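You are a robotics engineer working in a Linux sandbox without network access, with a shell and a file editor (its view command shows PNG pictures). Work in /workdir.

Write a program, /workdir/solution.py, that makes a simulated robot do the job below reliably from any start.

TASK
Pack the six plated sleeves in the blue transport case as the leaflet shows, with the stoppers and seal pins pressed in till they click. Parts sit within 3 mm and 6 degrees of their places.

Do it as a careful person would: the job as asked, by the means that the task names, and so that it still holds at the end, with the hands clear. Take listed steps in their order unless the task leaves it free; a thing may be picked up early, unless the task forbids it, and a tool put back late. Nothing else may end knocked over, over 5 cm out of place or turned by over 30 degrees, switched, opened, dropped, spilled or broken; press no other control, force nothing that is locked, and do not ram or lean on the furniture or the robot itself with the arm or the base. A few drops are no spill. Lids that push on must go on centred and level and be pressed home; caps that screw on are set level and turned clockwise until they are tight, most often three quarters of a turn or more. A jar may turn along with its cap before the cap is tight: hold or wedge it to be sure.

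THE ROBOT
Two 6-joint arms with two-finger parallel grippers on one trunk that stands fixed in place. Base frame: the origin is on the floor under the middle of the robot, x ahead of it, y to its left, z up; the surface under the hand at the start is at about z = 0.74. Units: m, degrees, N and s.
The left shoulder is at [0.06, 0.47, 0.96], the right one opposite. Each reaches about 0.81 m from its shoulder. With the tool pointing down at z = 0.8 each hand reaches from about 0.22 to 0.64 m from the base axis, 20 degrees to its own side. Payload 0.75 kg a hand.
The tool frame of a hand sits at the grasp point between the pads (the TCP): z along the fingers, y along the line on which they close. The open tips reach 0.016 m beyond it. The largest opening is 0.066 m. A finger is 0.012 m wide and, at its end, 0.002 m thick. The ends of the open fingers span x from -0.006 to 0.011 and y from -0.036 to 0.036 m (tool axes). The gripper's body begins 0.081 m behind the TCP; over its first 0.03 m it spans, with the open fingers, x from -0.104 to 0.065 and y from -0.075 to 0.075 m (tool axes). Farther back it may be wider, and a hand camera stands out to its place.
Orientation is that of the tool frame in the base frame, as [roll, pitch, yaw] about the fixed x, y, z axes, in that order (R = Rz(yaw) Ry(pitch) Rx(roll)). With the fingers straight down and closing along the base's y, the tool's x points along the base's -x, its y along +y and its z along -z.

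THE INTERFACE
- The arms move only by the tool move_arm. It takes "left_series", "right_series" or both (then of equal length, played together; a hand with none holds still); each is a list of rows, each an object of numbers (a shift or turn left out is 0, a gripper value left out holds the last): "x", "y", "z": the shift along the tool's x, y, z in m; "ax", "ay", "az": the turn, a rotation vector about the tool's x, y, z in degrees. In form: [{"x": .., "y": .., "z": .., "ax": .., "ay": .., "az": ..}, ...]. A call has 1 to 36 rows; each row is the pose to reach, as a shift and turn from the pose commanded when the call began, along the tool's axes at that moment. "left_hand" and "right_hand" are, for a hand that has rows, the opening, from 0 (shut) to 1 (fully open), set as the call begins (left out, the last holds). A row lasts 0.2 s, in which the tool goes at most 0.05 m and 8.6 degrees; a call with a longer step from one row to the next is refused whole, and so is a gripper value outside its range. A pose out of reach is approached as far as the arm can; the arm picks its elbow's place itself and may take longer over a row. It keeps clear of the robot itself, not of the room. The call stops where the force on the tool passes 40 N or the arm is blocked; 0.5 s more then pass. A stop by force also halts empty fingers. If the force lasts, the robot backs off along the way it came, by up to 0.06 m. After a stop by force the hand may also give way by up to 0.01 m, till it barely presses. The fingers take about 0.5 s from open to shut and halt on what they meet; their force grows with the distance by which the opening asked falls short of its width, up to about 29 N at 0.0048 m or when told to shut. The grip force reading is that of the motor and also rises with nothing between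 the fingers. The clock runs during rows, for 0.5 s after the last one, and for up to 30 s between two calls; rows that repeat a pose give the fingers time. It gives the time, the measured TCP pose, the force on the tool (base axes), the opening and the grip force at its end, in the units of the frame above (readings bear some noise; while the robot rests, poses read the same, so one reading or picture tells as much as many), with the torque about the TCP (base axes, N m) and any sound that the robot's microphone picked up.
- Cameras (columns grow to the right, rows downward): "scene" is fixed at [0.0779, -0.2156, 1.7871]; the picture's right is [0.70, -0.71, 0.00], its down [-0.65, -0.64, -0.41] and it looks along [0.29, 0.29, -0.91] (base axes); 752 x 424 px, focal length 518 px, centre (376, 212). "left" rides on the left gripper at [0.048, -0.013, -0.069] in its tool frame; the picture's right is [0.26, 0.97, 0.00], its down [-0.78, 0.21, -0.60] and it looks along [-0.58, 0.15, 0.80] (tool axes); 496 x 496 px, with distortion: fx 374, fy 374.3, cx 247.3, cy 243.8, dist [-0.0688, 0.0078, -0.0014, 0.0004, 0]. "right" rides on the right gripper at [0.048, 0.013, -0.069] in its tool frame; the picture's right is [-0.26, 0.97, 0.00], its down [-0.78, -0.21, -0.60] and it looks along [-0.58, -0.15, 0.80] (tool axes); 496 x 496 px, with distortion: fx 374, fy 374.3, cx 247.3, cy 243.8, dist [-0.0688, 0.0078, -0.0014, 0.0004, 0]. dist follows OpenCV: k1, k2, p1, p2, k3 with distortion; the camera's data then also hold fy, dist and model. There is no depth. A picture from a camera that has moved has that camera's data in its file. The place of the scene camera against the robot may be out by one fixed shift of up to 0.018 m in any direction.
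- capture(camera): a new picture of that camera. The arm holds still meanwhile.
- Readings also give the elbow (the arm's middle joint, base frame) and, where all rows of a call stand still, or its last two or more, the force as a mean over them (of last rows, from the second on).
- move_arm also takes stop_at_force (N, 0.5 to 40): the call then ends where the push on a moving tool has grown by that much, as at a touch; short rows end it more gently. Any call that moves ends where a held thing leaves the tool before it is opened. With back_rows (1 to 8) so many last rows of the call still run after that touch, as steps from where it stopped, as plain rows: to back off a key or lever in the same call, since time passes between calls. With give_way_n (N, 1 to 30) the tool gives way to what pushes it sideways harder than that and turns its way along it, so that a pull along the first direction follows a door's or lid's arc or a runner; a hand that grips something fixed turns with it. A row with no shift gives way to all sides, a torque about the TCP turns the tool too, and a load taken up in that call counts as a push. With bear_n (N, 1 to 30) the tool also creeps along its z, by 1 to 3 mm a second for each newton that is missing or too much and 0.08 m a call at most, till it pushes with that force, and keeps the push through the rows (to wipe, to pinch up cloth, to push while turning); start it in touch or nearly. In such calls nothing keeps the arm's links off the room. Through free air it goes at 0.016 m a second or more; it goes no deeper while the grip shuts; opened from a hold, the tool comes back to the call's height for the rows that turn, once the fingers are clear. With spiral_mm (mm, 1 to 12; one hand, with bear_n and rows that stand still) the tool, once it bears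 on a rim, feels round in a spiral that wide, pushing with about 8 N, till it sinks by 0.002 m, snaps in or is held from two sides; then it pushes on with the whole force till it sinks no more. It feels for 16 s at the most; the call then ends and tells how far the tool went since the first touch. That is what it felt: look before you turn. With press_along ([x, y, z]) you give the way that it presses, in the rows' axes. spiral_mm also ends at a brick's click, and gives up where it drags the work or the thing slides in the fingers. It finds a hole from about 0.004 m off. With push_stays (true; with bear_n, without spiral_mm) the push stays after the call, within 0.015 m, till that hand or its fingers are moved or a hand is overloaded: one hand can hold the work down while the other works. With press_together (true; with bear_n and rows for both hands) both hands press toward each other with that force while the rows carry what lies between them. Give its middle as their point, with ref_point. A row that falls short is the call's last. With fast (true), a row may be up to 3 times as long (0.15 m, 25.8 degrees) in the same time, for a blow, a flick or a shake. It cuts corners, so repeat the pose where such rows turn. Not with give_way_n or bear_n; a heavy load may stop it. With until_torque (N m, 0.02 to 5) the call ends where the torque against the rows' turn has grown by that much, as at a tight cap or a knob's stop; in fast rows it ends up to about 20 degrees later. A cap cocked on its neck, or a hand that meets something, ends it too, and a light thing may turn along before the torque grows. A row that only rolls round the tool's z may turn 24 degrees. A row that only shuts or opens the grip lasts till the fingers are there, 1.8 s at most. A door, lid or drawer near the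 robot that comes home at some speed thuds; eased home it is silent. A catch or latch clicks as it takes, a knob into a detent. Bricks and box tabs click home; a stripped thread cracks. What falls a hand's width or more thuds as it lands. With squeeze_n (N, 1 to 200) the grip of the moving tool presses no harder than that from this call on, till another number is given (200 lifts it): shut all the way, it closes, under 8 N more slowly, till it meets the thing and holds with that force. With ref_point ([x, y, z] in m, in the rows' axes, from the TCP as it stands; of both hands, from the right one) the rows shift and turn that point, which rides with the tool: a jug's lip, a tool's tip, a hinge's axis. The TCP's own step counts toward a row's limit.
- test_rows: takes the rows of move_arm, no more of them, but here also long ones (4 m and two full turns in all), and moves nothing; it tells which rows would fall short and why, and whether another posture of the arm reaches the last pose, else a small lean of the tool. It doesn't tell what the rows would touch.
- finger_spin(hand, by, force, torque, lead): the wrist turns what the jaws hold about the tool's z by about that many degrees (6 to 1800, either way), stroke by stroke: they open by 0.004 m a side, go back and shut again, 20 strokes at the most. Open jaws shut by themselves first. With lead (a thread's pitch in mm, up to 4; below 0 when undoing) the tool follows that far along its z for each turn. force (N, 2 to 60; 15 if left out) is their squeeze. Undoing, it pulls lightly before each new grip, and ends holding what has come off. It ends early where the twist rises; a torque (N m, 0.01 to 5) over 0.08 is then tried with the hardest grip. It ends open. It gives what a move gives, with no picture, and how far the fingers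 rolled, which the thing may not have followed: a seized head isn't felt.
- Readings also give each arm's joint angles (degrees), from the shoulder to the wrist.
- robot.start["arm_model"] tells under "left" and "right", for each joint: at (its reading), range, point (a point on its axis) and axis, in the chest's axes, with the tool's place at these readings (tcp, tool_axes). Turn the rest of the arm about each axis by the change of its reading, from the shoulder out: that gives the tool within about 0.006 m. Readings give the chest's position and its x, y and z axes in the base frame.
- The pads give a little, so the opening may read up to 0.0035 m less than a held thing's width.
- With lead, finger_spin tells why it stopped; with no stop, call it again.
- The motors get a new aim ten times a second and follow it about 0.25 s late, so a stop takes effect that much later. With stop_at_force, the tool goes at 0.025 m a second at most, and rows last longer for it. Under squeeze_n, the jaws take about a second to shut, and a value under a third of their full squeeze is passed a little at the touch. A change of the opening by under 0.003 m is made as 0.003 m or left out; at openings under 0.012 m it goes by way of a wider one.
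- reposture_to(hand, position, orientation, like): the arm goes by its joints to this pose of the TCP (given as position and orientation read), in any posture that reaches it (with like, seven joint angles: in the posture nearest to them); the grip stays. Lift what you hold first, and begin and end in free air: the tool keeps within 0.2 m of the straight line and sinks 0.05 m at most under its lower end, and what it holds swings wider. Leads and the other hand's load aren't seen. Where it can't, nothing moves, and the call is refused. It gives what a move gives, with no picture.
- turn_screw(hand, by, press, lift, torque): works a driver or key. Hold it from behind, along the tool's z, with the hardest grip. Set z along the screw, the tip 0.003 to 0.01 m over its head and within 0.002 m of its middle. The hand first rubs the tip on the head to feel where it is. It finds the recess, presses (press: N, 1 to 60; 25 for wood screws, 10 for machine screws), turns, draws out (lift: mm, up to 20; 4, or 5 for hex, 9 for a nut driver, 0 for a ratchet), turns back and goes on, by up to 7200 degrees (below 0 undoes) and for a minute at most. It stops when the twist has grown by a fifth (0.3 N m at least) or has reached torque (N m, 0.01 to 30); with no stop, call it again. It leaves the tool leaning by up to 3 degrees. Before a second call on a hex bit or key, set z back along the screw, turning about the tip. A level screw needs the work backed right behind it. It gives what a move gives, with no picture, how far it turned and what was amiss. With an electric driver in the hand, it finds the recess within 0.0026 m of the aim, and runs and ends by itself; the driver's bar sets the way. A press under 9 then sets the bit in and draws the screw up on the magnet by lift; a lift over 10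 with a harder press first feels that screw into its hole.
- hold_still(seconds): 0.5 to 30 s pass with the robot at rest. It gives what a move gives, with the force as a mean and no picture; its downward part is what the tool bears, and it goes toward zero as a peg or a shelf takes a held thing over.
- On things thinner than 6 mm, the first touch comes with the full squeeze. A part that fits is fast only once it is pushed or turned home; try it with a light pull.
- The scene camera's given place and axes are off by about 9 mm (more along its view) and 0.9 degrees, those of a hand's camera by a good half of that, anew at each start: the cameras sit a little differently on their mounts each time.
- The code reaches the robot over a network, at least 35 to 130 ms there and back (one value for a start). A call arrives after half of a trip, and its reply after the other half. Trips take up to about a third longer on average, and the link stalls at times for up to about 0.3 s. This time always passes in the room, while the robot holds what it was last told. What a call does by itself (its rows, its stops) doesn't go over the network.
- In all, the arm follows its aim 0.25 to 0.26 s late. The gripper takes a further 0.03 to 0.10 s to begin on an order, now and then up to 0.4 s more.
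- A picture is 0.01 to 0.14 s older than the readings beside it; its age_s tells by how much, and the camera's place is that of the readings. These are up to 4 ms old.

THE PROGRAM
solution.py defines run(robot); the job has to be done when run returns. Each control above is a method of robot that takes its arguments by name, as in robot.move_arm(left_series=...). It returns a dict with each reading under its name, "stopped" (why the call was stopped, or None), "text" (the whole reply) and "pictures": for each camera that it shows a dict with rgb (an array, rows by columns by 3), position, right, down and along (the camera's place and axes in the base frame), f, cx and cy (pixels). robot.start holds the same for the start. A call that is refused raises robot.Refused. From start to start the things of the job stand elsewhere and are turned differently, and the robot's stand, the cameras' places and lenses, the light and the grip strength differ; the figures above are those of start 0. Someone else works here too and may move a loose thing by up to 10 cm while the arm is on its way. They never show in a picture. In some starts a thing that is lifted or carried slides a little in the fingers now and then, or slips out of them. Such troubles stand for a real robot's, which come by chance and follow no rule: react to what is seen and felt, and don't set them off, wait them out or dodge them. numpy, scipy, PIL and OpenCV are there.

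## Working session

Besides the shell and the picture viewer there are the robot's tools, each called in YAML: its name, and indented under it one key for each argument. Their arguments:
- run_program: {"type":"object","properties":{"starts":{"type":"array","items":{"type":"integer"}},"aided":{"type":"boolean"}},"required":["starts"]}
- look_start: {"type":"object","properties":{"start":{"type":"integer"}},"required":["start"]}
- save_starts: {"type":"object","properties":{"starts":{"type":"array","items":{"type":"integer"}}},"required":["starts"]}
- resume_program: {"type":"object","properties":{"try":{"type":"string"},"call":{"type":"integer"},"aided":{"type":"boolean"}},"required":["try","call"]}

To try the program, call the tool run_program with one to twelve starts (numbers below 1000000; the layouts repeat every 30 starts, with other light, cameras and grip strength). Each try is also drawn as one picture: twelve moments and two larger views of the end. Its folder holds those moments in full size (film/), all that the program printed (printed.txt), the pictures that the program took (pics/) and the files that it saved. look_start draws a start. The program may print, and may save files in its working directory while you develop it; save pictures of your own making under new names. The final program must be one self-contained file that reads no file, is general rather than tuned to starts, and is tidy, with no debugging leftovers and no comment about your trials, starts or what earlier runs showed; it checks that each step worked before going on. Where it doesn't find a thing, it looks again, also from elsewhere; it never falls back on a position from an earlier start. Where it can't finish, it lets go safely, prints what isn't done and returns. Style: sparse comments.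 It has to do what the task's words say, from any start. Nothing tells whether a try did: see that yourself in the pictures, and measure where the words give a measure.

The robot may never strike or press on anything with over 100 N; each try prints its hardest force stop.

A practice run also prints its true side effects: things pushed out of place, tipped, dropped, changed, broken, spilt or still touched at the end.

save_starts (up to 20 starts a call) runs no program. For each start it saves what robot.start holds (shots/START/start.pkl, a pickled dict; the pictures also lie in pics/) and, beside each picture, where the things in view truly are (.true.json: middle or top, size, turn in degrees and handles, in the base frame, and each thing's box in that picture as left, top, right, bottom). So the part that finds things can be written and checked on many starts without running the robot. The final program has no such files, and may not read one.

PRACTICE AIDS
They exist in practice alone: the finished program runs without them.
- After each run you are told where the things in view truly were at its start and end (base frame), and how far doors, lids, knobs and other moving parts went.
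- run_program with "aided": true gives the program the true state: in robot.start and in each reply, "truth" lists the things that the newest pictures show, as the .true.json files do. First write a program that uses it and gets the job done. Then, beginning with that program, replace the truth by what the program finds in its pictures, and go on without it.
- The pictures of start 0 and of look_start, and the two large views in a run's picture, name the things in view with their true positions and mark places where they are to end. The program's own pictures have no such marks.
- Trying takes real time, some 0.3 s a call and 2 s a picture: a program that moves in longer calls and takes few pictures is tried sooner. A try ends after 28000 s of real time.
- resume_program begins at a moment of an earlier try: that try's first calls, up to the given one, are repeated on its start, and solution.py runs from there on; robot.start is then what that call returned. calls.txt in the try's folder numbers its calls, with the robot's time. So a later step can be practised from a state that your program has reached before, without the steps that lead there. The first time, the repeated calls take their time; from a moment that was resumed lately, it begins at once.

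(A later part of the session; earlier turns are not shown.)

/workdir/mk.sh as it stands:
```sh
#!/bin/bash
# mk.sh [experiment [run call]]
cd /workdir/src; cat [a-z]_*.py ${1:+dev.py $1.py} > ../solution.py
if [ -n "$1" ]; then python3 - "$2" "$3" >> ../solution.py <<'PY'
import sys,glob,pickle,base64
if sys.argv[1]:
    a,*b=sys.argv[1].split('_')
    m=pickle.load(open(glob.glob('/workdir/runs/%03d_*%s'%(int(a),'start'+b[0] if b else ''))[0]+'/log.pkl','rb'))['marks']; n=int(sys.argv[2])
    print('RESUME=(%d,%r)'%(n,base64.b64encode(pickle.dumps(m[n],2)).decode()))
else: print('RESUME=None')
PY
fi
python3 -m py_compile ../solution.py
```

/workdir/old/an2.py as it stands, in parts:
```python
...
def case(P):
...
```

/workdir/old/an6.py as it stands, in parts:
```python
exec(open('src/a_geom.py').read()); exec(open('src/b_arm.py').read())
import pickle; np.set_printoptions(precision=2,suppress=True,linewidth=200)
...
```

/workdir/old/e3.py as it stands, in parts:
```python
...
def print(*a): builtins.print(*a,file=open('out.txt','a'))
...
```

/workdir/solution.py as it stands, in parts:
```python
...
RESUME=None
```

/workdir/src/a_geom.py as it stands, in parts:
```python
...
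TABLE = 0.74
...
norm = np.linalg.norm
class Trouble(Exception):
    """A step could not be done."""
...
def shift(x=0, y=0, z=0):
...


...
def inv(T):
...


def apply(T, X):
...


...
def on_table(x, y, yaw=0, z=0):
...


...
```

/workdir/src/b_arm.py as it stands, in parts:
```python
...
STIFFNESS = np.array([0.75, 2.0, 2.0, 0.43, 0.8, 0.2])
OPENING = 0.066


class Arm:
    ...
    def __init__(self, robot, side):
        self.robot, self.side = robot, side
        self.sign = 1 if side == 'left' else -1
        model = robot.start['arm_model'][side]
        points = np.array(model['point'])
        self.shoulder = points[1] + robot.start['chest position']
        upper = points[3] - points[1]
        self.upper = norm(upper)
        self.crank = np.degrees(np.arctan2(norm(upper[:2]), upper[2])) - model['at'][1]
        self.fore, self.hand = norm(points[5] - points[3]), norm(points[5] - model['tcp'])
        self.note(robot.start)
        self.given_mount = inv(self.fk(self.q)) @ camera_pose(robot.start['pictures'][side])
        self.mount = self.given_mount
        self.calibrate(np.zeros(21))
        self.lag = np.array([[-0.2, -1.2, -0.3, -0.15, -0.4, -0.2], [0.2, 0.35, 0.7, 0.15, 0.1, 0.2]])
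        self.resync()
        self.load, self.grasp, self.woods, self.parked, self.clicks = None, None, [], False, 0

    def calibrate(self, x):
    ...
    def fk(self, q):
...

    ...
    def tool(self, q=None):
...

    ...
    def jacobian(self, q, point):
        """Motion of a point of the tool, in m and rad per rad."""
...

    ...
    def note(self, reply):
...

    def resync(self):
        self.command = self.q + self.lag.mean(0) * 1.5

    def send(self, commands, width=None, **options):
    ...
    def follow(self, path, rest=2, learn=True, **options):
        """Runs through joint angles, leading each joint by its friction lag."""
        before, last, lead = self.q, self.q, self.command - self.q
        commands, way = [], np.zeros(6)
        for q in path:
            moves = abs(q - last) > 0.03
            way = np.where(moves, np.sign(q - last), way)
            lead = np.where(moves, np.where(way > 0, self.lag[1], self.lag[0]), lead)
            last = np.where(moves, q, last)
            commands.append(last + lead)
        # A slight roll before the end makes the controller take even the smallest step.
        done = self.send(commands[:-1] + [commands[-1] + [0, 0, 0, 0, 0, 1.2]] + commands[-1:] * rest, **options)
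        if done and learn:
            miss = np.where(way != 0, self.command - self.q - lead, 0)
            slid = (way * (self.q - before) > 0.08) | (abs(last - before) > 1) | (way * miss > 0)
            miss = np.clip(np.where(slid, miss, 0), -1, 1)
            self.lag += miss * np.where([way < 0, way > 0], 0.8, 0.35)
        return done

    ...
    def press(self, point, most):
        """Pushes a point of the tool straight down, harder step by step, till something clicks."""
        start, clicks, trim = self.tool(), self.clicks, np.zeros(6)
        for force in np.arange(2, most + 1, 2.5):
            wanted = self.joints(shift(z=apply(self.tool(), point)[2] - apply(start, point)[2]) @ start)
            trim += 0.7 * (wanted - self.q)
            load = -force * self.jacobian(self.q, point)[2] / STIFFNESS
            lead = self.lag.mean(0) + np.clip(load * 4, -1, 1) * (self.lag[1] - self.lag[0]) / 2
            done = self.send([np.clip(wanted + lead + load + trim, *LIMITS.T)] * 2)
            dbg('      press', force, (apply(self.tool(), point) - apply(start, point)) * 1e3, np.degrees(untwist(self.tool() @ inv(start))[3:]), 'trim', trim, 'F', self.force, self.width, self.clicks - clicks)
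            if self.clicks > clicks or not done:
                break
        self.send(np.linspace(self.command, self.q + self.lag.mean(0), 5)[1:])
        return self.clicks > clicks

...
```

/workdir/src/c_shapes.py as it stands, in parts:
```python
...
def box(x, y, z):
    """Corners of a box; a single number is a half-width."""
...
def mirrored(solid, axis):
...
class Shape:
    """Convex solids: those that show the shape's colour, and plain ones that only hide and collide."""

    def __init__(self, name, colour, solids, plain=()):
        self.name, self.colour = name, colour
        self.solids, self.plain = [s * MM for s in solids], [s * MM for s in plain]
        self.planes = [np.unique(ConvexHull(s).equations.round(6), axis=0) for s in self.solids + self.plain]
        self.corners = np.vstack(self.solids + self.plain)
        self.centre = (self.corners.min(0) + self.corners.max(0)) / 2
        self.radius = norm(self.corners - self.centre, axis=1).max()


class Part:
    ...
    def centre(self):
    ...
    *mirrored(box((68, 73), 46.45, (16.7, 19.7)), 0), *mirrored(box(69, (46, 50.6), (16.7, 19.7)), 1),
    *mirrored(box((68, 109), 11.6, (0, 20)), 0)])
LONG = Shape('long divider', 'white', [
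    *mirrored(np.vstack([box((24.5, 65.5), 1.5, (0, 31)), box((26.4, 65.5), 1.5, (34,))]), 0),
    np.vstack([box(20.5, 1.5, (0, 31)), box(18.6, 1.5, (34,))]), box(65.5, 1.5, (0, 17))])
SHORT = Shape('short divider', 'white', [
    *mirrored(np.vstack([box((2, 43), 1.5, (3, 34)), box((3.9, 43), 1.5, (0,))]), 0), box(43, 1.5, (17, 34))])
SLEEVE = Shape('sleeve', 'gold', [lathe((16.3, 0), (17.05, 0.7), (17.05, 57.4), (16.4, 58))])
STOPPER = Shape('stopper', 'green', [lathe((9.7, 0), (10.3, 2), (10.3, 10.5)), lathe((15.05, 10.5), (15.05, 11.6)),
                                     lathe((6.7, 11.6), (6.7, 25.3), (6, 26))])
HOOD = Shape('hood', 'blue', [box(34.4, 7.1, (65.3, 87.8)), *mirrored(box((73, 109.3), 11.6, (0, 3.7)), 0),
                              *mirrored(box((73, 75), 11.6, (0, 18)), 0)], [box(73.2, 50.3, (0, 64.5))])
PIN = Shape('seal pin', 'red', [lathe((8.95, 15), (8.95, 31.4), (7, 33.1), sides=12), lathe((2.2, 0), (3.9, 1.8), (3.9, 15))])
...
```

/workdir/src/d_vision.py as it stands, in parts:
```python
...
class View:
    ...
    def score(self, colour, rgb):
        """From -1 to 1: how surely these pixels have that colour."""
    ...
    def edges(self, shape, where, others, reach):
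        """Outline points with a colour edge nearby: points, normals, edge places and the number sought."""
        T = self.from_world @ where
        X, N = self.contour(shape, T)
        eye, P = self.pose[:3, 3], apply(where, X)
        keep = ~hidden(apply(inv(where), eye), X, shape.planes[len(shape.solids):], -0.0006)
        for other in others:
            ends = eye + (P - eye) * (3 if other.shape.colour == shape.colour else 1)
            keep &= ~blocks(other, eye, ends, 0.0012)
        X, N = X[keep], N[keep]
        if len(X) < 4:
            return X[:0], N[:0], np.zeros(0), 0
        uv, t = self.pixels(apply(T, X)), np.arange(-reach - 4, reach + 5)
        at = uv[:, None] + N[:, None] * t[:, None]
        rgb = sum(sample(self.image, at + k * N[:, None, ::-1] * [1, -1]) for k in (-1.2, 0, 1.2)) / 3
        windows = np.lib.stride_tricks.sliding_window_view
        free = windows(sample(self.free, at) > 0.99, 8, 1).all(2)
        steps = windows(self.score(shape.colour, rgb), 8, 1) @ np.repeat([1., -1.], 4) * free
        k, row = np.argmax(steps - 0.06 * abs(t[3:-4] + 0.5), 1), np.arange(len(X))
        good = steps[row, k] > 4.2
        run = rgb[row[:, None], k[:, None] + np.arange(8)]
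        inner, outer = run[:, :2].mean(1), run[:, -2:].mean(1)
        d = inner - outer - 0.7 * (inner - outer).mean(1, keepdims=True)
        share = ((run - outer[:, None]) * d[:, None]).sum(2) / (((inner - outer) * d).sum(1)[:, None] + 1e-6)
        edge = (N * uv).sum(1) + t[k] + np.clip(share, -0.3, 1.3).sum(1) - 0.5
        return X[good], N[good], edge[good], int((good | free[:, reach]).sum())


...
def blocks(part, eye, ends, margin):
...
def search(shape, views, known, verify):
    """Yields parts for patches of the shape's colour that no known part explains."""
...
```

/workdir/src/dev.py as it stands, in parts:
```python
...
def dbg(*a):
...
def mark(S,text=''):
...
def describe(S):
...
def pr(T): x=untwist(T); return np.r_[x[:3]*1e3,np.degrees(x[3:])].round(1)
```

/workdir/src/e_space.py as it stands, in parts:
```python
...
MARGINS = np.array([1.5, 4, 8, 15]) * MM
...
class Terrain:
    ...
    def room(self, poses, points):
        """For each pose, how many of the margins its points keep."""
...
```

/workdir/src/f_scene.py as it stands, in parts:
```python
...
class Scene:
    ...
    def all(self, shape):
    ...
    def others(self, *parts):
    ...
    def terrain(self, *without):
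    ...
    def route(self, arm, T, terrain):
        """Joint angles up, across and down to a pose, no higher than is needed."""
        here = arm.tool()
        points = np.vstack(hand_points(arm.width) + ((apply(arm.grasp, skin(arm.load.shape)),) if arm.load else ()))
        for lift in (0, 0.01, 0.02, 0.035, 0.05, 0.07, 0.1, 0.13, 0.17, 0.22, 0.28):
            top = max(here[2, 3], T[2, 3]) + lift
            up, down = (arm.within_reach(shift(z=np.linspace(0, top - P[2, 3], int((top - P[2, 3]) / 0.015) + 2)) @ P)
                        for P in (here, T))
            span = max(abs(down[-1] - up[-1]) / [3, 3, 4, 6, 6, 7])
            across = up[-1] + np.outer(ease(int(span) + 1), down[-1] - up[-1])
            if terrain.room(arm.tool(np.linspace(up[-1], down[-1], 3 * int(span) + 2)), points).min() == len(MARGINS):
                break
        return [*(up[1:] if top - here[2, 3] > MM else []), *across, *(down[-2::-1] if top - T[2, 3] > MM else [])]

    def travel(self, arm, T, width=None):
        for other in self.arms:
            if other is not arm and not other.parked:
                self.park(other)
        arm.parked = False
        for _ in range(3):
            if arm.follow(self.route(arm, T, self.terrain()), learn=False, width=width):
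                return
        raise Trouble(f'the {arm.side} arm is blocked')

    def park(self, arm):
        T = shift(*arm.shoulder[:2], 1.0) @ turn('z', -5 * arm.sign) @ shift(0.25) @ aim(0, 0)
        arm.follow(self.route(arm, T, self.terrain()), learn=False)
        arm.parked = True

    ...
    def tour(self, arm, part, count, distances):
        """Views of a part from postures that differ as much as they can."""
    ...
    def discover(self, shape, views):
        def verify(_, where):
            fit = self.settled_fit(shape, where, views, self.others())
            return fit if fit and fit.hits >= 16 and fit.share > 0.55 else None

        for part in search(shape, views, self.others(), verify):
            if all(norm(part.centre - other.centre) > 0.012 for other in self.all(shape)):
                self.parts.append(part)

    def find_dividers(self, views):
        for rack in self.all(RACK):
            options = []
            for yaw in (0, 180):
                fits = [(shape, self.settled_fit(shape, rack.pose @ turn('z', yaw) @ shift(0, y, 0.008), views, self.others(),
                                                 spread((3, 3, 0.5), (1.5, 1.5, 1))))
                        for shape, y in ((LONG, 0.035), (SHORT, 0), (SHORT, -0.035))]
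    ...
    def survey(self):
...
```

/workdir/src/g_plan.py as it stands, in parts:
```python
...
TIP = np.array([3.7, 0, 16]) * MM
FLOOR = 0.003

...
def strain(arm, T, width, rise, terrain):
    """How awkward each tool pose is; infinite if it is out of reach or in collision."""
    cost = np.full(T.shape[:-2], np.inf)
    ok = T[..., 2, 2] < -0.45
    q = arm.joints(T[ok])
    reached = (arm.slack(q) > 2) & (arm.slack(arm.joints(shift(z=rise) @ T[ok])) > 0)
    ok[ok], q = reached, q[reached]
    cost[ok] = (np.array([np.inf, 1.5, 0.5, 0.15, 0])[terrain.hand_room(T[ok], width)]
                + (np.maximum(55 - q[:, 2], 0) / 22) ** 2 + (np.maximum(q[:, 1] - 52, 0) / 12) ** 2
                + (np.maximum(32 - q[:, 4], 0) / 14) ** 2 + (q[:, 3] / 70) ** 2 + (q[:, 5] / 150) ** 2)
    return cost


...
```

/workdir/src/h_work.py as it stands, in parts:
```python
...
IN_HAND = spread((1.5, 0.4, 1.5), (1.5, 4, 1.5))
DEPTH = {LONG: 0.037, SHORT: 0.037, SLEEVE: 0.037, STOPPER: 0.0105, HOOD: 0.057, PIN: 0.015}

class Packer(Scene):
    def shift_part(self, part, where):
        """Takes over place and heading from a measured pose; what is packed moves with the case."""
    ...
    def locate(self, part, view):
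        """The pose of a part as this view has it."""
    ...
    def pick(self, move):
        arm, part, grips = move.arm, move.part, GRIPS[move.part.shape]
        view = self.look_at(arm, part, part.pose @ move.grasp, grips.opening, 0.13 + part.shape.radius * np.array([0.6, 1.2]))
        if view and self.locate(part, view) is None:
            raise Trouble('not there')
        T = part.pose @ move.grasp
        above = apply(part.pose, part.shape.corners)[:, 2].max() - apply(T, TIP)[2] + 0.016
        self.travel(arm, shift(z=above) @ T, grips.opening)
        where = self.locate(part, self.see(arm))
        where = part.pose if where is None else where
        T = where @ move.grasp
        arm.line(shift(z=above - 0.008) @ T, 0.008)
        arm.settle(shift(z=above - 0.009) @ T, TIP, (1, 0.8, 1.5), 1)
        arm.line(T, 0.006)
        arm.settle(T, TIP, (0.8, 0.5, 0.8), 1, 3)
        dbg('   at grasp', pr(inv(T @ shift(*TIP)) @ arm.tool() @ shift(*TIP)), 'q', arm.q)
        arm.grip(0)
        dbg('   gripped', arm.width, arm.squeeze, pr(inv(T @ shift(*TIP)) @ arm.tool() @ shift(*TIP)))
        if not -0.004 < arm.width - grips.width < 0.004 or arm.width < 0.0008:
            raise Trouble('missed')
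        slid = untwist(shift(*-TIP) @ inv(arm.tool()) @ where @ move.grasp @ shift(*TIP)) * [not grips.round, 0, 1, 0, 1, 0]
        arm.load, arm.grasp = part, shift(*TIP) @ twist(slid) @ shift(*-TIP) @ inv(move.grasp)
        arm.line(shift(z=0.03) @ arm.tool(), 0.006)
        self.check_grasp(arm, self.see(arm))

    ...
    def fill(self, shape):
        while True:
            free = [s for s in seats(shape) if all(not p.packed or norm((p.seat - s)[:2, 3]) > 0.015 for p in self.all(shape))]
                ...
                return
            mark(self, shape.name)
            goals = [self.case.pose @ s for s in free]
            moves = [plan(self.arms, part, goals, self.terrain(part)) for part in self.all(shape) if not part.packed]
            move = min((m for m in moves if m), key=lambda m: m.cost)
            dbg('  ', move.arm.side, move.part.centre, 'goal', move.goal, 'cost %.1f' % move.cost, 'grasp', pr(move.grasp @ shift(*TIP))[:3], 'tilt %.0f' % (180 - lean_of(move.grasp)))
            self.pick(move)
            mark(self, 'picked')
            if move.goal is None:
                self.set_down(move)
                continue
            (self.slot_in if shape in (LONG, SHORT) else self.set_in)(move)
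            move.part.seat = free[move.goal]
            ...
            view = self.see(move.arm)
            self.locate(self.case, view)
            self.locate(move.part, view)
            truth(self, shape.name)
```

```bash
cd /workdir && python3 - <<'EOF'
def sub(p,*pairs):
    s=open(p).read()
    for a,b in pairs:
        assert a in s,(p,a); s=s.replace(a,b)
    open(p,'w').write(s)
sub('src/b_arm.py',
("""        self.lag = np.array([[-0.2, -1.2, -0.3, -0.15, -0.4, -0.2], [0.2, 0.35, 0.7, 0.15, 0.1, 0.2]])
        self.resync()
        self.load, self.grasp, self.woods, self.parked, self.clicks = None, None, [], False, 0
""","""        self.lag = np.array([-FRICTION, FRICTION])
        self.load, self.grasp, self.woods, self.parked, self.clicks = None, None, [], False, 0
        self.command, self.in_step = self.q + self.droop(self.q), False
"""),
("OPENING = 0.066\n","FRICTION = np.array([0.11, 0.69, 0.28, 0.07, 0.07, 0.03])\nOPENING = 0.066\n"),
("""    def resync(self):
        self.command = self.q + self.lag.mean(0) * 1.5
""","""    def droop(self, q):
        \"\"\"The lead that the joints need to bear the arm and its load.\"\"\"
        weight = self.load.shape.weight if self.load else 0
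        own = np.array([0, -0.41 - 1.2 * np.sin(np.radians(q[1] + self.crank)), -0.44, 0, -0.09, -0.12])
        return own + weight * self.jacobian(q, (0, 0, 0))[2] / STIFFNESS

    def sync(self):
        \"\"\"Gives the controller an absolute aim, so that its relative rows are known exactly.\"\"\"
        T = self.fk(self.command)
        try:
            reply = self.robot.reposture_to(hand=self.side, position=T[:3, 3].tolist(), like=np.insert(self.command, 2, 0).tolist(),
                                            orientation=Rotation.from_matrix(T[:3, :3]).as_euler('xyz', degrees=True).tolist())
        except self.robot.Refused:
            return
        self.note(reply)
        self.in_step = not reply['stopped']
"""),
("""                self.resync()
""","""                self.command, self.in_step = self.q + self.droop(self.q), False
"""),
("""        before, last, lead = self.q, self.q, self.command - self.q
""","""        before, last, lead = self.q, self.q, self.command - self.q - self.droop(self.q)
"""),
("commands.append(last + lead)","commands.append(last + lead + self.droop(last))"),
("""            miss = np.where(way != 0, self.command - self.q - lead, 0)
""","""            miss = np.where(way != 0, last - self.q, 0)
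"""),
("""            miss = np.clip(np.where(slid, miss, 0), -1, 1)
            self.lag += miss * np.where([way < 0, way > 0], 0.8, 0.35)
""","""            self.lag += np.clip(miss * slid, -0.5, 0.5) * np.where([way < 0, way > 0], 0.4, 0.15)
"""),
("lead = self.lag.mean(0) + np.clip","lead = self.droop(self.q) + self.lag.mean(0) + np.clip"),
("self.q + self.lag.mean(0), 5)","self.q + self.droop(self.q), 5)"),
)
sub('src/c_shapes.py',
("def __init__(self, name, colour, solids, plain=()):\n        self.name, self.colour = name, colour","def __init__(self, name, colour, solids, plain=(), weight=0):\n        self.name, self.colour, self.weight = name, colour, weight"),
("*mirrored(box((68, 109), 11.6, (0, 20)), 0)])","*mirrored(box((68, 109), 11.6, (0, 20)), 0)], weight=1)"),
("(16.4, 58))])","(16.4, 58))], weight=0.7)"),
("[box(73.2, 50.3, (0, 64.5))])","[box(73.2, 50.3, (0, 64.5))], weight=0.8)"))
sub('src/d_vision.py',
("""        steps = windows(self.score(shape.colour, rgb), 8, 1) @ np.repeat([1., -1.], 4) * free
""","""        steps = windows(self.score(shape.colour, rgb), 8, 1) @ np.repeat([1., -1.], 4) * free
        if shape.colour in ('gold', 'white'):
            against_case = windows(self.score('blue', rgb), 8, 1) @ np.repeat([-1., 1.], 4) * free
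            steps = np.maximum(steps, against_case * lone[:, None])
"""),
("""        for other in others:
            ends = eye + (P - eye) * (3 if other.shape.colour == shape.colour else 1)
            keep &= ~blocks(other, eye, ends, 0.0012)
        X, N = X[keep], N[keep]
""","""        lone = keep.copy()
        for other in others:
            in_line = blocks(other, eye, eye + (P - eye) * 3, 0.0012)
            if in_line.any():
                keep &= ~(in_line if other.shape.colour == shape.colour else blocks(other, eye, P, 0.0012))
                lone &= ~in_line | (other.shape.colour == 'blue')
        X, N, lone = X[keep], N[keep], lone[keep]
"""))
sub('src/f_scene.py',
("""        for _ in range(3):
            if arm.follow(self.route(arm, T, self.terrain()), learn=False, width=width):
                return""","""        for _ in range(3):
            if arm.follow(self.route(arm, T, self.terrain()), width=width):
                return"""),
("""        arm.follow(self.route(arm, T, self.terrain()), learn=False)
""","""        if arm.follow(self.route(arm, T, self.terrain()), learn=arm.in_step) and not arm.in_step:
            arm.sync()
"""),
("""            if terrain.room(arm.tool(np.linspace(up[-1], down[-1], 3 * int(span) + 2)), points).min() == len(MARGINS):
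                break""","""            swept = arm.tool(np.linspace(up[-1], down[-1], 3 * int(span) + 2))
            safe = norm((T - here)[:2, 3]) < 0.09 or apply(swept, points)[..., 2].min() > TABLE + 0.066
            if safe and terrain.room(swept, points).min() == len(MARGINS):
                break"""),
("""        for part in search(shape, views, self.others(), verify):
            if all(norm(part.centre - other.centre) > 0.012 for other in self.all(shape)):
                self.parts.append(part)
""","""        for part in search(shape, views, self.others(), verify):
            if all(norm(part.centre - other.centre) > 0.012 for other in self.all(shape)):
                self.parts.append(part)

    def find_again(self, part):
        self.parts.remove(part)
        area = Part(Shape('area', None, [box(100, 100, (0, 30))]), on_table(*part.centre[:2]))
        arm = min(self.arms, key=lambda arm: norm(arm.shoulder - part.centre))
        self.discover(part.shape, list(self.tour(arm, area, 3, (0.28, 0.33))))
"""))
sub('src/g_plan.py',("FLOOR = 0.003","FLOOR = 0.004"),("(np.maximum(55 - q[:, 2], 0) / 22) ** 2","(np.maximum(78 - q[:, 2], 0) / 24) ** 2"))
sub('src/h_work.py',("LONG: 0.037, SHORT: 0.037, SLEEVE: 0.037","LONG: 0.036, SHORT: 0.036, SLEEVE: 0.036"),
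("""            raise Trouble('not there')""","""            self.find_again(part)
            raise Trouble('not there')"""),
("""            self.pick(move)
""","""            try:
                self.pick(move)
            except Trouble as t:
                dbg('trouble', t)
                continue
"""),
("""            self.locate(self.case, view)
            self.locate(move.part, view)
""","""            a, b = self.locate(self.case, view), self.locate(move.part, view)
            if a is not None and b is not None:
                dbg('   seat', pr(inv(a) @ b))
                if shape is SLEEVE:
                    move.part.seat = shift(*(inv(a) @ b)[:2, 3], FLOOR)
                    self.shift_part(self.case, self.case.pose)
"""),
("""            mark(self, shape.name)
""","""            mark(self, shape.name)
            if shape is STOPPER:
                free = [min((p.seat for p in self.all(SLEEVE)), key=lambda seat: norm(seat - s)) @ shift(z=0.0475) for s in free]
"""))
EOF
cat > src/e10.py <<'EOF'
def main(S):
    if not RESUME: S.survey(); describe(S)
    for shape in (LONG,SHORT,SLEEVE,STOPPER,HOOD,PIN): S.fill(shape)
    mark(S,'end')
EOF
./mk.sh e10; cat > ed.py <<'EOF'
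def sub(p,*pairs):
    s=open(p).read()
    for a,b in pairs:
        assert a in s,(p,a); s=s.replace(a,b)
    open(p,'w').write(s)
EOF
```

```text
(no output)
```

run_program:
  starts: [0,8]
  aided: true

```text
start 0: the program ran to its end; ended at 1391 s after 867 calls; force stops 7, the hardest at 48 N; side effects: none; picture: runs/018_start0/film.png
truly, at the start (base frame, m): transport case middle [0.47, 0.047, 0.76], turned -92.0 degrees; long divider middle [0.62, 0.336, 0.765], turned -99.0 degrees; short divider middle [0.551, 0.347, 0.765], turned -99.0 degrees; short divider middle [0.585, 0.341, 0.765], turned -99.0 degrees; plated sleeve middle [0.382, 0.3, 0.769], turned -156.0 degrees; plated sleeve middle [0.447, 0.339, 0.769], turned 55.0 degrees; plated sleeve middle [0.456, 0.237, 0.769], turned 55.0 degrees; plated sleeve middle [0.308, 0.28, 0.769], turned -2.0 degrees; plated sleeve middle [0.637, 0.192, 0.769], turned -14.0 degrees; plated sleeve middle [0.317, 0.364, 0.769], turned -62.0 degrees; clear hood middle [0.359, -0.275, 0.784], turned -105.0 degrees; green stopper middle [0.36, 0.178, 0.753], turned -108.0 degrees; green stopper middle [0.261, 0.119, 0.753], turned -68.0 degrees; green stopper middle [0.281, 0.058, 0.753], turned -131.0 degrees; green stopper middle [0.297, -0.08, 0.753], turned 102.0 degrees; green stopper middle [0.483, -0.173, 0.753], turned -141.0 degrees
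truly, at the end (base frame, m): transport case middle [0.476, 0.046, 0.76], turned -93.0 degrees; long divider middle [0.476, 0.046, 0.761], turned -93.0 degrees; short divider middle [0.477, 0.068, 0.761], turned -3.0 degrees; short divider middle [0.475, 0.023, 0.761], turned -3.0 degrees; plated sleeve middle [0.456, 0.045, 0.773], turned 161.0 degrees; plated sleeve middle [0.457, 0.09, 0.773], turned 29.0 degrees; plated sleeve middle [0.502, 0.088, 0.773], turned 49.0 degrees; plated sleeve middle [0.455, 0.004, 0.773], turned -78.0 degrees; plated sleeve middle [0.5, 0.0, 0.773], turned -30.0 degrees; plated sleeve middle [0.501, 0.042, 0.773], turned -144.0 degrees; clear hood middle [0.363, -0.263, 0.784], turned -108.0 degrees; green stopper middle [0.457, 0.09, 0.805], turned -120.0 degrees; green stopper middle [0.501, 0.042, 0.805], turned 29.0 degrees; green stopper middle [0.502, 0.088, 0.805], turned -56.0 degrees; green stopper middle [0.456, 0.045, 0.805], turned 147.0 degrees; green stopper middle [0.5, 0.0, 0.805], turned -158.0 degrees
Traceback (most recent call last):
  File "solution.py", line 1375, in run
    main(S)
    ~~~~^^^
  File "solution.py", line 1388, in main
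    for shape in (LONG,SHORT,SLEEVE,STOPPER,HOOD,PIN): S.fill(shape)
                                                       ~~~~~~^^^^^^^
  File "solution.py", line 1289, in fill
    move = min((m for m in moves if m), key=lambda m: m.cost)
ValueError: min() iterable argument is empty

start 8: the program ran to its end; ended at 434 s after 219 calls; force stops 0; side effects: none; picture: runs/018_start8/film.png
truly, at the start (base frame, m): transport case middle [0.462, -0.029, 0.76], turned 104.0 degrees; long divider middle [0.609, 0.227, 0.765], turned -82.0 degrees; short divider middle [0.54, 0.217, 0.765], turned -82.0 degrees; short divider middle [0.574, 0.222, 0.765], turned -82.0 degrees; plated sleeve middle [0.574, 0.006, 0.769], turned -73.0 degrees; plated sleeve middle [0.354, 0.391, 0.769], turned 157.0 degrees; plated sleeve middle [0.436, 0.147, 0.769], turned -84.0 degrees; plated sleeve middle [0.412, 0.31, 0.769], turned -164.0 degrees; plated sleeve middle [0.423, 0.241, 0.769], turned -96.0 degrees; plated sleeve middle [0.295, 0.276, 0.769], turned -64.0 degrees; clear hood middle [0.568, -0.297, 0.784], turned -94.0 degrees; green stopper middle [0.4, -0.185, 0.753], turned -101.0 degrees; green stopper middle [0.597, -0.091, 0.753], turned -2.0 degrees; green stopper middle [0.352, -0.11, 0.753], turned -9.0 degrees; green stopper middle [0.293, -0.079, 0.753], turned -28.0 degrees; green stopper middle [0.347, -0.31, 0.753], turned -22.0 degrees
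truly, at the end (base frame, m): transport case middle [0.464, -0.026, 0.76], turned 104.0 degrees; long divider middle [0.464, -0.026, 0.761], turned -76.0 degrees; short divider middle [0.458, -0.004, 0.761], turned 14.0 degrees; short divider middle [0.572, 0.222, 0.765], turned -81.0 degrees; plated sleeve middle [0.574, 0.006, 0.769], turned -73.0 degrees; plated sleeve middle [0.354, 0.391, 0.769], turned 157.0 degrees; plated sleeve middle [0.436, 0.147, 0.769], turned -84.0 degrees; plated sleeve middle [0.412, 0.31, 0.769], turned -164.0 degrees; plated sleeve middle [0.423, 0.241, 0.769], turned -96.0 degrees; plated sleeve middle [0.295, 0.276, 0.769], turned -64.0 degrees; clear hood middle [0.568, -0.297, 0.784], turned -94.0 degrees; green stopper middle [0.4, -0.185, 0.753], turned -101.0 degrees; green stopper middle [0.597, -0.091, 0.753], turned -2.0 degrees; green stopper middle [0.293, -0.079, 0.753], turned -28.0 degrees; green stopper middle [0.347, -0.31, 0.753], turned -22.0 degrees; green stopper middle [0.69, -0.321, 0.753], turned 0.0 degrees
Traceback (most recent call last):
  File "solution.py", line 1375, in run
    main(S)
    ~~~~^^^
  File "solution.py", line 1388, in main
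    for shape in (LONG,SHORT,SLEEVE,STOPPER,HOOD,PIN): S.fill(shape)
                                                       ~~~~~~^^^^^^^
  File "solution.py", line 1289, in fill
    move = min((m for m in moves if m), key=lambda m: m.cost)
ValueError: min() iterable argument is empty
```

```bash
cd /workdir; f=runs/018_start0/out.txt; grep -n "^==" $f | cut -c1-60 | grep -v picked | tr '\n' ' '; echo; n=$(grep -n "real .* stopper" $f | head -1 | cut -d: -f1); tail -n +$n $f | grep -v TRUE | cut -c1-210 | head -75
```

```text
4:== call 106 t None real 142 long divider 33:== call 155 t None real 188 short divider 59:== call 195 t None real 226 short divider 86:== call 241 t None real 270 sleeve 107:== call 274 t None real 302 sleeve 129:== call 306 t None real 333 sleeve 158:== call 350 t None real 371 sleeve 181:== call 380 t None real 399 sleeve 206:== call 414 t None real 432 sleeve 232:== call 449 t None real 468 stopper 266:== call 487 t None real 506 stopper 351:== call 551 t None real 568 stopper 417:== call 597 t None real 615 stopper 476:== call 635 t None real 654 stopper 538:== call 675 t None real 696 stopper 602:== call 716 t None real 740 hood 659:== call 758 t None real 773 seal pin 675:== call 775 t None real 816 seal pin 713:== call 803 t 1302.0 real 864 seal pin 800:== call 867 t None real 1002 seal pin 
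== call 449 t None real 468 stopper
   left [0.36 0.18 0.75] goal 5 cost 3.6 grasp [ 0.  -0.  15.7] tilt 10
   locate 451 stopper 58 60 [ 0.4 -0.1 -0.1  0.  -0.  -0. ] sd [0.55 0.2  0.58]
   locate 453 stopper 71 74 [-0.3 -0.2 -0.4 -0.  -0.  -0. ] sd [0.3  0.12 0.52]
   at grasp [ 0.   0.4  1.  -0.1 -0.2 -0.4] q [-44.93  27.23 113.37   3.76  28.77 -16.99]
   gripped 0.0125 28.8 [ 0.8  0.7  1.  -0.1 -0.  -0.3]
   in hand 463 stopper 48 52 [-0.2 -0.1 -0.4  0.1  0.8 -0. ] sd [0.24 0.14 0.55] [1.12 1.06 1.46] w 0.0125
== call 463 t None real 481 picked
   in hand 465 stopper 38 52 [ 0.2 -0.1 -0.3  0.   0.4 -0. ] sd [0.25 0.15 0.59] [1.19 1.45 1.46] w 0.0125
   locate 465 case 350 357 [ 0.2 -0.1  0.1  0.3  0.5 -0. ] sd [0.07 0.09 0.23]
   off [-1.1  0.8  1.2  0.  -0.3 -0.4]
   in hand 467 stopper 40 52 [ 0.1 -0.   0.   0.   0.5  0. ] sd [0.26 0.16 0.61] [1.19 1.48 1.47] w 0.0125
   locate 467 case 343 351 [-0.2  0.2  0.1  0.2  0.6 -0. ] sd [0.07 0.08 0.22]
   off [-0.3  0.1  0.6 -0.  -0.1 -0.1]
   put [-0.6  0.4 -2.3  0.3  0.1 -0.2] F [ 1.2 -1.9  0.4] w 0.0125
   put [-0.8 -0.1 -0.2 -0.3 -0.  -0.2] F [-2.6  2.   1.2] w 0.0125
   put [ 0.8 -0.9  1.7 -0.1 -0.4 -0.2] F [-1.1  1.8  1. ] w 0.0125
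      press 2.0 [-0.27  0.04 -1.1 ] [-0.07 -0.07 -0.01] trim [ 0. -0. -0. -0. -0. -0.] F [ 5.5 -5.1 10.8] 0.0125 0
      press 4.5 [-0.4   0.29 -1.2 ] [-0.    0.   -0.01] trim [ 0.01  0.08 -0.15  0.    0.15  0.01] F [-2.8  2.  14.5] 0.0125 0
   [call 477] None ['heard: snap']
      press 7.0 [-0.41  0.28 -2.4 ] [-0.    0.   -0.01] trim [ 0.02  0.14 -0.28  0.    0.2   0.01] F [ 5.1 -3.9 18.8] 0.0125 0
      press 9.5 [-0.31  0.28 -2.5 ] [-0.    0.   -0.01] trim [ 0.02  0.2  -0.39  0.01  0.26  0.  ] F [-4.   3.8 23.4] 0.0125 0
      press 12.0 [-0.4   0.65 -3.89] [ 0.14  0.01 -0.09] trim [ 0.02  0.26 -0.5   0.01  0.31 -0.01] F [ 0.1 -0.2 29.8] 0.0125 0
      press 14.5 [-0.25  0.58 -4.08] [ 0.2  -0.07  0.13] trim [ 0.03  0.31 -0.58 -0.05  0.27 -0.04] F [ 0.8 -1.8 36.7] 0.0125 0
   [call 481] stopped in row 2 (left hand): the force on the tool passed its limit at 40 N (the readings are from after the stop); the commanded pose is now the measured one ['stops so far: 1, the hardest at 40
      press 17.0 [-0.54  0.31 -3.6 ] [0.06 0.07 0.09] trim [ 0.08  0.34 -0.63 -0.25  0.22  0.2 ] F [ 0.8 -1.3  2.9] 0.0125 0
   [call 482] None ['stops so far: 1, the hardest at 40 N']
   click False
   [call 484] None ['stops so far: 1, the hardest at 40 N']
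   [call 485] None ['stops so far: 1, the hardest at 40 N']
   locate 486 case 316 323 [-0.2 -0.2  0.2  0.4  0.7 -0. ] sd [0.08 0.09 0.25]
   locate 486 stopper 40 40 [ 1.4 -0.9  0.5 -0.  -0.   0. ] sd [0.71 0.38 0.98]
   seat [43.4 21.5 51.3 -0.8  0.3  0. ]
== call 487 t None real 506 stopper
   right [ 0.6  -0.23  0.75] goal 1 cost 4.1 grasp [-0.   0.  16.4] tilt 20
   [call 488] None ['stops so far: 1, the hardest at 40 N']
   [call 490] None ['stops so far: 1, the hardest at 40 N']
   [call 491] None ['stops so far: 1, the hardest at 40 N']
   locate 492 stopper 84 85 [ 0.2 -0.2 -0.2 -0.  -0.  -0. ] sd [0.31 0.09 0.49]
   [call 493] None ['stops so far: 1, the hardest at 40 N']
   locate 494 stopper 86 91 [-0.2 -0.1  0.2 -0.  -0.   0. ] sd [0.24 0.12 0.37]
   [call 495] None ['stops so far: 1, the hardest at 40 N']
   [call 496] None ['stops so far: 1, the hardest at 40 N']
   [call 497] None ['stops so far: 1, the hardest at 40 N']
   [call 498] None ['stops so far: 1, the hardest at 40 N']
   [call 499] None ['stops so far: 1, the hardest at 40 N']
   [call 500] None ['stops so far: 1, the hardest at 40 N']
   at grasp [ 1.6 -0.2  2.   0.3  0.1  0.3] q [24.12 48.91 71.92  0.29 37.53 -4.22]
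   [call 501] None ['stops so far: 1, the hardest at 40 N']
   gripped 0.0125 28.8 [ 1.3 -0.4  1.9  0.1  0.   0. ]
   [call 502] None ['stops so far: 1, the hardest at 40 N']
   in hand 503 stopper 49 56 [-1.3 -0.  -0.4  0.2 -0.9 -0.1] sd [0.2  0.11 0.42] [1.04 1.09 1.42] w 0.0125
== call 503 t None real 522 picked
   [call 504] None ['stops so far: 1, the hardest at 40 N']
   in hand 505 stopper 48 57 [ 0.2  0.1 -0.4  0.   2.2  0. ] sd [0.2  0.11 0.43] [0.98 1.12 1.4 ] w 0.0125
   locate 505 case 144 152 [ 0.3 -0.6  0.3  0.1  0.   0.1] sd [0.09 0.11 0.25]
   off [ 0.8  1.1  0.  -1.   1.7 -0.1]
   [call 506] None ['stops so far: 1, the hardest at 40 N']
   [call 507] None ['stops so far: 1, the hardest at 40 N']
   [call 508] None ['stops so far: 1, the hardest at 40 N']
   [call 509] None ['stops so far: 1, the hardest at 40 N']
   [call 510] None ['stops so far: 1, the hardest at 40 N']
   [call 511] None ['stops so far: 1, the hardest at 40 N']
   in hand 512 stopper 47 57 [ 0.   0.  -0.  -0.   0.1 -0. ] sd [0.2  0.11 0.42] [0.98 1.13 1.41] w 0.0125
   locate 512 case 144 152 [-0.2  0.1  0.4  0.1 -0.  -0. ] sd [0.09 0.12 0.24]
   off [ 2.6  0.5 -2.1 -1.2  1.4 -0. ]
   [call 513] None ['stops so far: 1, the hardest at 40 N']
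   [call 514] None ['stops so far: 1, the hardest at 40 N']
   [call 515] None ['stops so far: 1, the hardest at 40 N']
   [call 516] None ['stops so far: 1, the hardest at 40 N']
   [call 517] None ['stops so far: 1, the hardest at 40 N']
   [call 518] None ['stops so far: 1, the hardest at 40 N']
   in hand 519 stopper 51 56 [ 0.1  0.  -0.  -0.   0.6 -0. ] sd [0.2  0.11 0.43] [1.   1.11 1.41] w 0.0125
   locate 519 case 149 157 [ 0.3  0.   0.6  0.1 -0.   0. ] sd [0.09 0.1  0.24]
   off [ 1.  -0.7 -1.7 -1.7  2.2 -0.3]
```

```bash
cd /workdir && f=runs/018_start0/out.txt; grep -v "None \['stops so far: [0-9]*, the hardest at [0-9]* N'\]" $f > /tmp/o.txt; grep -E "heard|stopped" /tmp/o.txt | cut -c1-150; python3 - <<'EOF'
import re
t=open('/tmp/o.txt').read()
for blk in t.split('== call')[1:]:
    if 'press' in blk and 'stopper' in blk:
        print(blk.split('\n')[0], ' '.join('%s:%s/%s'%(m[0],m[1].split()[-1],m[2].split()[-1]) for m in re.findall(r'press ([\d.]+) \[([^\]]*)\].*F \[([^\]]*)\]',blk)), re.findall('seat .*',blk))
EOF
n=$(grep -n "real .* hood" /tmp/o.txt | head -1 | cut -d: -f1); tail -n +$((n-6)) /tmp/o.txt | cut -c1-170 | grep -v "^ *File\|^    " | head -90
```

```text
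   [call 477] None ['heard: snap']
   [call 481] stopped in row 2 (left hand): the force on the tool passed its limit at 40 N (the readings are from after the stop); the commanded pose 
   [call 545] stopped in row 2 (right hand): the force on the tool passed its limit at 40 N (the readings are from after the stop); the commanded pose
   [call 588] None ['heard: snap', 'stops so far: 2, the hardest at 40 N']
   [call 591] stopped in row 2 (left hand): the force on the tool passed its limit at 40 N (the readings are from after the stop); the commanded pose 
   [call 627] None ['heard: snap', 'stops so far: 3, the hardest at 40 N']
   [call 629] stopped in row 2 (left hand): the force on the tool passed its limit at 40 N (the readings are from after the stop); the commanded pose 
   [call 666] None ['heard: snap', 'stops so far: 4, the hardest at 40 N']
   [call 669] stopped in row 2 (left hand): the force on the tool passed its limit at 40 N (the readings are from after the stop); the commanded pose 
   [call 707] None ['heard: snap', 'stops so far: 5, the hardest at 40 N']
   [call 710] stopped in row 2 (right hand): the force on the tool passed its limit at 40 N (the readings are from after the stop); the commanded pose
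   [call 729] stopped in row 4 (right hand): the held thing left the tool; the commanded pose is now the measured one ['stops so far: 6, the hardest a
   [call 861] stopped in row 2 (right hand): the force on the tool passed its limit at 48 N (the readings are from after the stop); the commanded pose
 463 t None real 481 picked 2.0:-1.1/10.8 4.5:-1.2/14.5 7.0:-2.4/18.8 9.5:-2.5/23.4 12.0:-3.89/29.8 14.5:-4.08/36.7 17.0:-3.6/2.9 ['seat [43.4 21.5 51.3 -0.8  0.3  0. ]']
 503 t None real 522 picked 2.0:-0./8.3 4.5:-0.3/14.2 7.0:-3./20. 9.5:-5.31/27.4 12.0:-5.5/34.4 14.5:-4.91/2.5 []
 568 t None real 585 picked 2.0:-0.31/11.2 4.5:-0.5/15.1 7.0:-0.69/19.9 9.5:-1.6/24.5 12.0:-3.42/29.4 14.5:-3.72/36.7 17.0:-3.37/2.8 ['seat [-1.9 19.2 51.5  0.1  0.1  0. ]']
 608 t None real 625 picked 2.0:-0.2/7.4 4.5:-0.7/16.1 7.0:-0.98/20.5 9.5:-1.99/25.8 12.0:-3.29/32.1 14.5:-2.79/2.5 ['seat [ 44.1 -24.   51.9  -0.1  -0.   -0. ]']
 647 t None real 665 picked 2.0:-5.73/5.5 4.5:-6.59/17.7 7.0:-7.88/22. 9.5:-9.32/29.9 12.0:-9.5/34.1 14.5:-9.02/1. ['seat [ -2.6 -25.8  51.7  -0.   -0.   -0. ]']
 687 t None real 710 picked 2.0:-0.21/6.7 4.5:-0.6/15.1 7.0:-0.7/19.4 9.5:-1.61/23.2 12.0:-4.1/27.8 14.5:-4.29/36.1 17.0:-3.78/1.1 ['seat [-44.2 -26.4  52.1  -0.1   0.    0. ]']
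   seat [-44.2 -26.4  52.1  -0.1   0.    0. ]
   TRUE green stopper [-43.31 -20.52  45.  ] -28.0 [0.792, 0.818]
   TRUE green stopper [ 2.13 25.09 45.  ] 122.0 [0.792, 0.818]
   TRUE green stopper [-43.88  24.48  45.  ] 37.0 [0.792, 0.818]
   TRUE green stopper [  1.7  -19.95  45.  ] 239.0 [0.792, 0.818]
   TRUE green stopper [45.1  26.59 45.  ] -66.0 [0.792, 0.818]
== call 716 t None real 740 hood
   right [ 0.36 -0.27  0.78] goal 0 cost 6.1 grasp [ 0.   0.  74.6] tilt 40
   locate 718 hood 133 139 [-0.   0.2  0.3 -0.   0.4 -0.3] sd [0.16 0.15 0.5 ]
   locate 720 hood 141 159 [-0.9 -0.5  4.  -0.4  0.7 -0.1] sd [0.14 0.24 0.89]
   at grasp [-0.4 -0.3  1.  -0.2  0.4  0.3] q [ 45.01  37.92  89.06 -19.04  88.51 -24.38]
   gripped 0.0154 29.2 [-0.5 -0.2  0.9 -0.2  0.4  0.2]
   in hand 728 hood 119 141 [ 1.5  0.7 -0.1  0.5  0.1 -0. ] sd [0.55 0.09 0.44] [0.25 0.13 0.15] w 0.0154
== call 728 t None real 750 picked
   [call 729] stopped in row 4 (right hand): the held thing left the tool; the commanded pose is now the measured one ['stops so far: 6, the hardest at 40 N', 'stopped in
   in hand 732 hood 0 43 [0. 0. 0. 0. 0. 0.] sd [1.5 0.4 1.5] [1.5 4.  1.5] w 0.0
   locate 732 case 0 0 [0. 0. 0. 0. 0. 0.] sd [4.  4.  1.5]
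   off [ 0.3 -1.1 -1.3  0.3 -0.2  0.2]
   in hand 739 hood 0 43 [0. 0. 0. 0. 0. 0.] sd [1.5 0.4 1.5] [1.5 4.  1.5] w 0.0
   locate 739 case 0 0 [0. 0. 0. 0. 0. 0.] sd [4.  4.  1.5]
   off [-1.5 -2.8 -2.  -0.3  0.   0.1]
   in hand 743 hood 0 45 [0. 0. 0. 0. 0. 0.] sd [1.5 0.4 1.5] [1.5 4.  1.5] w 0.0
   locate 743 case 0 0 [0. 0. 0. 0. 0. 0.] sd [4.  4.  1.5]
   off [-1.7 -1.2  0.4  0.   0.1  0.3]
   in hand 744 hood 0 45 [0. 0. 0. 0. 0. 0.] sd [1.5 0.4 1.5] [1.5 4.  1.5] w 0.0
   locate 744 case 0 0 [0. 0. 0. 0. 0. 0.] sd [4.  4.  1.5]
   off [-1.7 -1.2  0.4  0.   0.1  0.3]
   put [ 0.7 -0.6 -2.1 -0.  -0.4 -0.1] F [-7.4 -6.7  0.7] w 0.0
   put [ 1.7 -0.2 -3.3 -0.  -0.4  0.2] F [-7.6 -7.1  1.7] w 0.0
   put [ 0.2  0.2 -0.1  0.   0.1  0. ] F [3.9 2.4 2.1] w 0.0
   locate 757 case 0 0 [0. 0. 0. 0. 0. 0.] sd [4.  4.  1.5]
   locate 757 hood 12 16 [ 0.1  1.5 -0.1  0.  -0.  -0.2] sd [4.   0.95 1.48]
== call 758 t None real 773 seal pin
   left [ 0.37 -0.    0.75] goal 1 cost 8.1 grasp [ 1.1 -0.  24. ] tilt 50
   locate 764 seal pin 0 8 [0. 0. 0. 0. 0. 0.] sd [4.  4.  1.5]
trouble not there
== call 775 t None real 816 seal pin
   left [0.36 0.   0.75] goal None cost 12.0 grasp [ 1.4  0.  24. ] tilt 105
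   locate 782 seal pin 60 60 [-0.2  0.4  0.3 -0.  -0.   0.4] sd [0.59 0.14 0.79]
   locate 784 seal pin 73 73 [ 0.3 -0.1  0.4 -0.  -0.1  0.1] sd [0.42 0.09 0.59]
   at grasp [ 0.4 -0.5 -0.4  0.2 -0.1  0.1] q [-60.03  48.64  72.82  11.9   46.94 -47.15]
   gripped 0.0165 28.9 [ 0.1 -0.1 -0.3  0.1 -0.2  0.1]
   in hand 792 seal pin 51 51 [-0.1 -0.1 -0.3 -0.  -1.4  0.2] sd [0.36 0.2  0.59] [1.41 1.2  0.68] w 0.0165
== call 792 t None real 846 picked
   in hand 794 seal pin 49 49 [-0.1  0.   0.2  0.1 -0.1  0.1] sd [0.37 0.2  0.6 ] [1.41 1.26 0.71] w 0.0165
   off [-0.3 -0.9 -0.8  0.  -0.2 -0.2]
   in hand 797 seal pin 50 50 [-0.1  0.   0.1  0.1 -0.2  0.1] sd [0.36 0.2  0.6 ] [1.41 1.27 0.71] w 0.0165
   off [-0.   1.1 -0.1 -0.2 -0.6  0.1]
   in hand 799 seal pin 51 51 [-0.  -0.   0.   0.1  0.   0. ] sd [0.35 0.2  0.59] [1.41 1.23 0.69] w 0.0165
   off [ 0.   1.1 -0.4 -0.1 -0.4 -0.1]
   in hand 800 seal pin 50 50 [ 0.  -0.  -0.   0.1  0.1 -0.1] sd [0.37 0.2  0.61] [1.41 1.27 0.71] w 0.0165
   off [-0.1  1.1 -0.4 -0.1 -0.3 -0.3]
   put [-1.9  0.3  1.8  0.1 -0.3  0. ] F [  7.8 -12.9  -4.6] w 0.0165
== call 803 t 1302.0 real 864 seal pin
   right [ 0.35 -0.03  0.75] goal 0 cost 6.2 grasp [ 1.1  0.  24. ] tilt 50
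   locate 807 seal pin 54 64 [ 2.6  0.7 -0.8  0.   0.   0.6] sd [0.29 0.32 1.01]
   locate 809 seal pin 72 72 [ 0.2 -0.  -0.6  0.1  0.   0. ] sd [0.15 0.14 0.72]
   at grasp [-0.2  0.1 -0.3 -0.1 -0.1 -0. ] q [40.47 47.32 86.52 51.62 50.89 63.45]
   gripped 0.0162 29.1 [-0.2  0.5 -0.3 -0.2 -0.  -0.5]
   in hand 816 seal pin 56 62 [-1.2 -0.1  0.8 -0.2  2.9  0.2] sd [0.25 0.19 0.55] [1.24 1.03 1.04] w 0.0162
== call 816 t None real 890 picked
   in hand 819 seal pin 44 61 [-0.2 -0.1  0.6 -0.1 -0.1  0.2] sd [0.29 0.19 0.68] [1.23 1.16 1.06] w 0.0165
   locate 819 case 144 181 [-0.4  0.   0.5 -0.1  0.1  0.4] sd [0.26 0.4  0.49]
   off [ 2.3 -0.2 -0.5  0.  -0.3  0.1]
   in hand 826 seal pin 42 61 [-0.1 -0.1  0.3 -0.1 -0.1  0.1] sd [0.29 0.19 0.67] [1.23 1.14 1.06] w 0.0165
   locate 826 case 146 184 [-0.  -0.1  0.6 -0.   0.1  0. ] sd [0.27 0.41 0.49]
   off [ 1.8 -1.2 -1.7  1.  -0.5 -0.1]
   in hand 833 seal pin 41 62 [-0.1 -0.   0.2 -0.   0.1  0. ] sd [0.28 0.2  0.64] [1.24 1.07 1.06] w 0.0165
   locate 833 case 149 181 [-0.   0.1  0.5 -0.1  0.1 -0. ] sd [0.24 0.36 0.48]
   off [ 2.3 -1.2 -1.6  0.4 -0.5  0.4]
   in hand 840 seal pin 44 63 [-0.   0.   0.1  0.  -0.  -0. ] sd [0.28 0.2  0.6 ] [1.23 1.07 1.06] w 0.0165
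   locate 840 case 148 180 [-0.1  0.2  0.2 -0.   0.1  0. ] sd [0.26 0.38 0.47]
   off [ 1.8 -1.7 -0.2  0.4 -1.   0.5]
   put [ 0.  -0.4  0.   0.4  0.  -0.4] F [ 0.9 -0.5  1.6] w 0.0165
   put [ 0.5 -1.4 -0.8 -0.2 -0.  -0. ] F [-9.  -4.6  2.7] w 0.0165
   put [ 1.9 -2.5  9.2 -0.1 -0.9 -0.4] F [-3.3 -3.9 12.1] w 0.0165
   [call 861] stopped in row 2 (right hand): the force on the tool passed its limit at 48 N (the readings are from after the stop); the commanded pose is now the measured
   click False
   locate 866 case 129 208 [-0.1  2.2  0.5 -0.   0.  -0.6] sd [0.85 0.59 0.47]
   locate 866 seal pin 0 40 [0. 0. 0. 0. 0. 0.] sd [4.  4.  1.5]
== call 867 t None real 1002 seal pin
Traceback (most recent call last):
ValueError: min() iterable argument is empty

end real 1002
```

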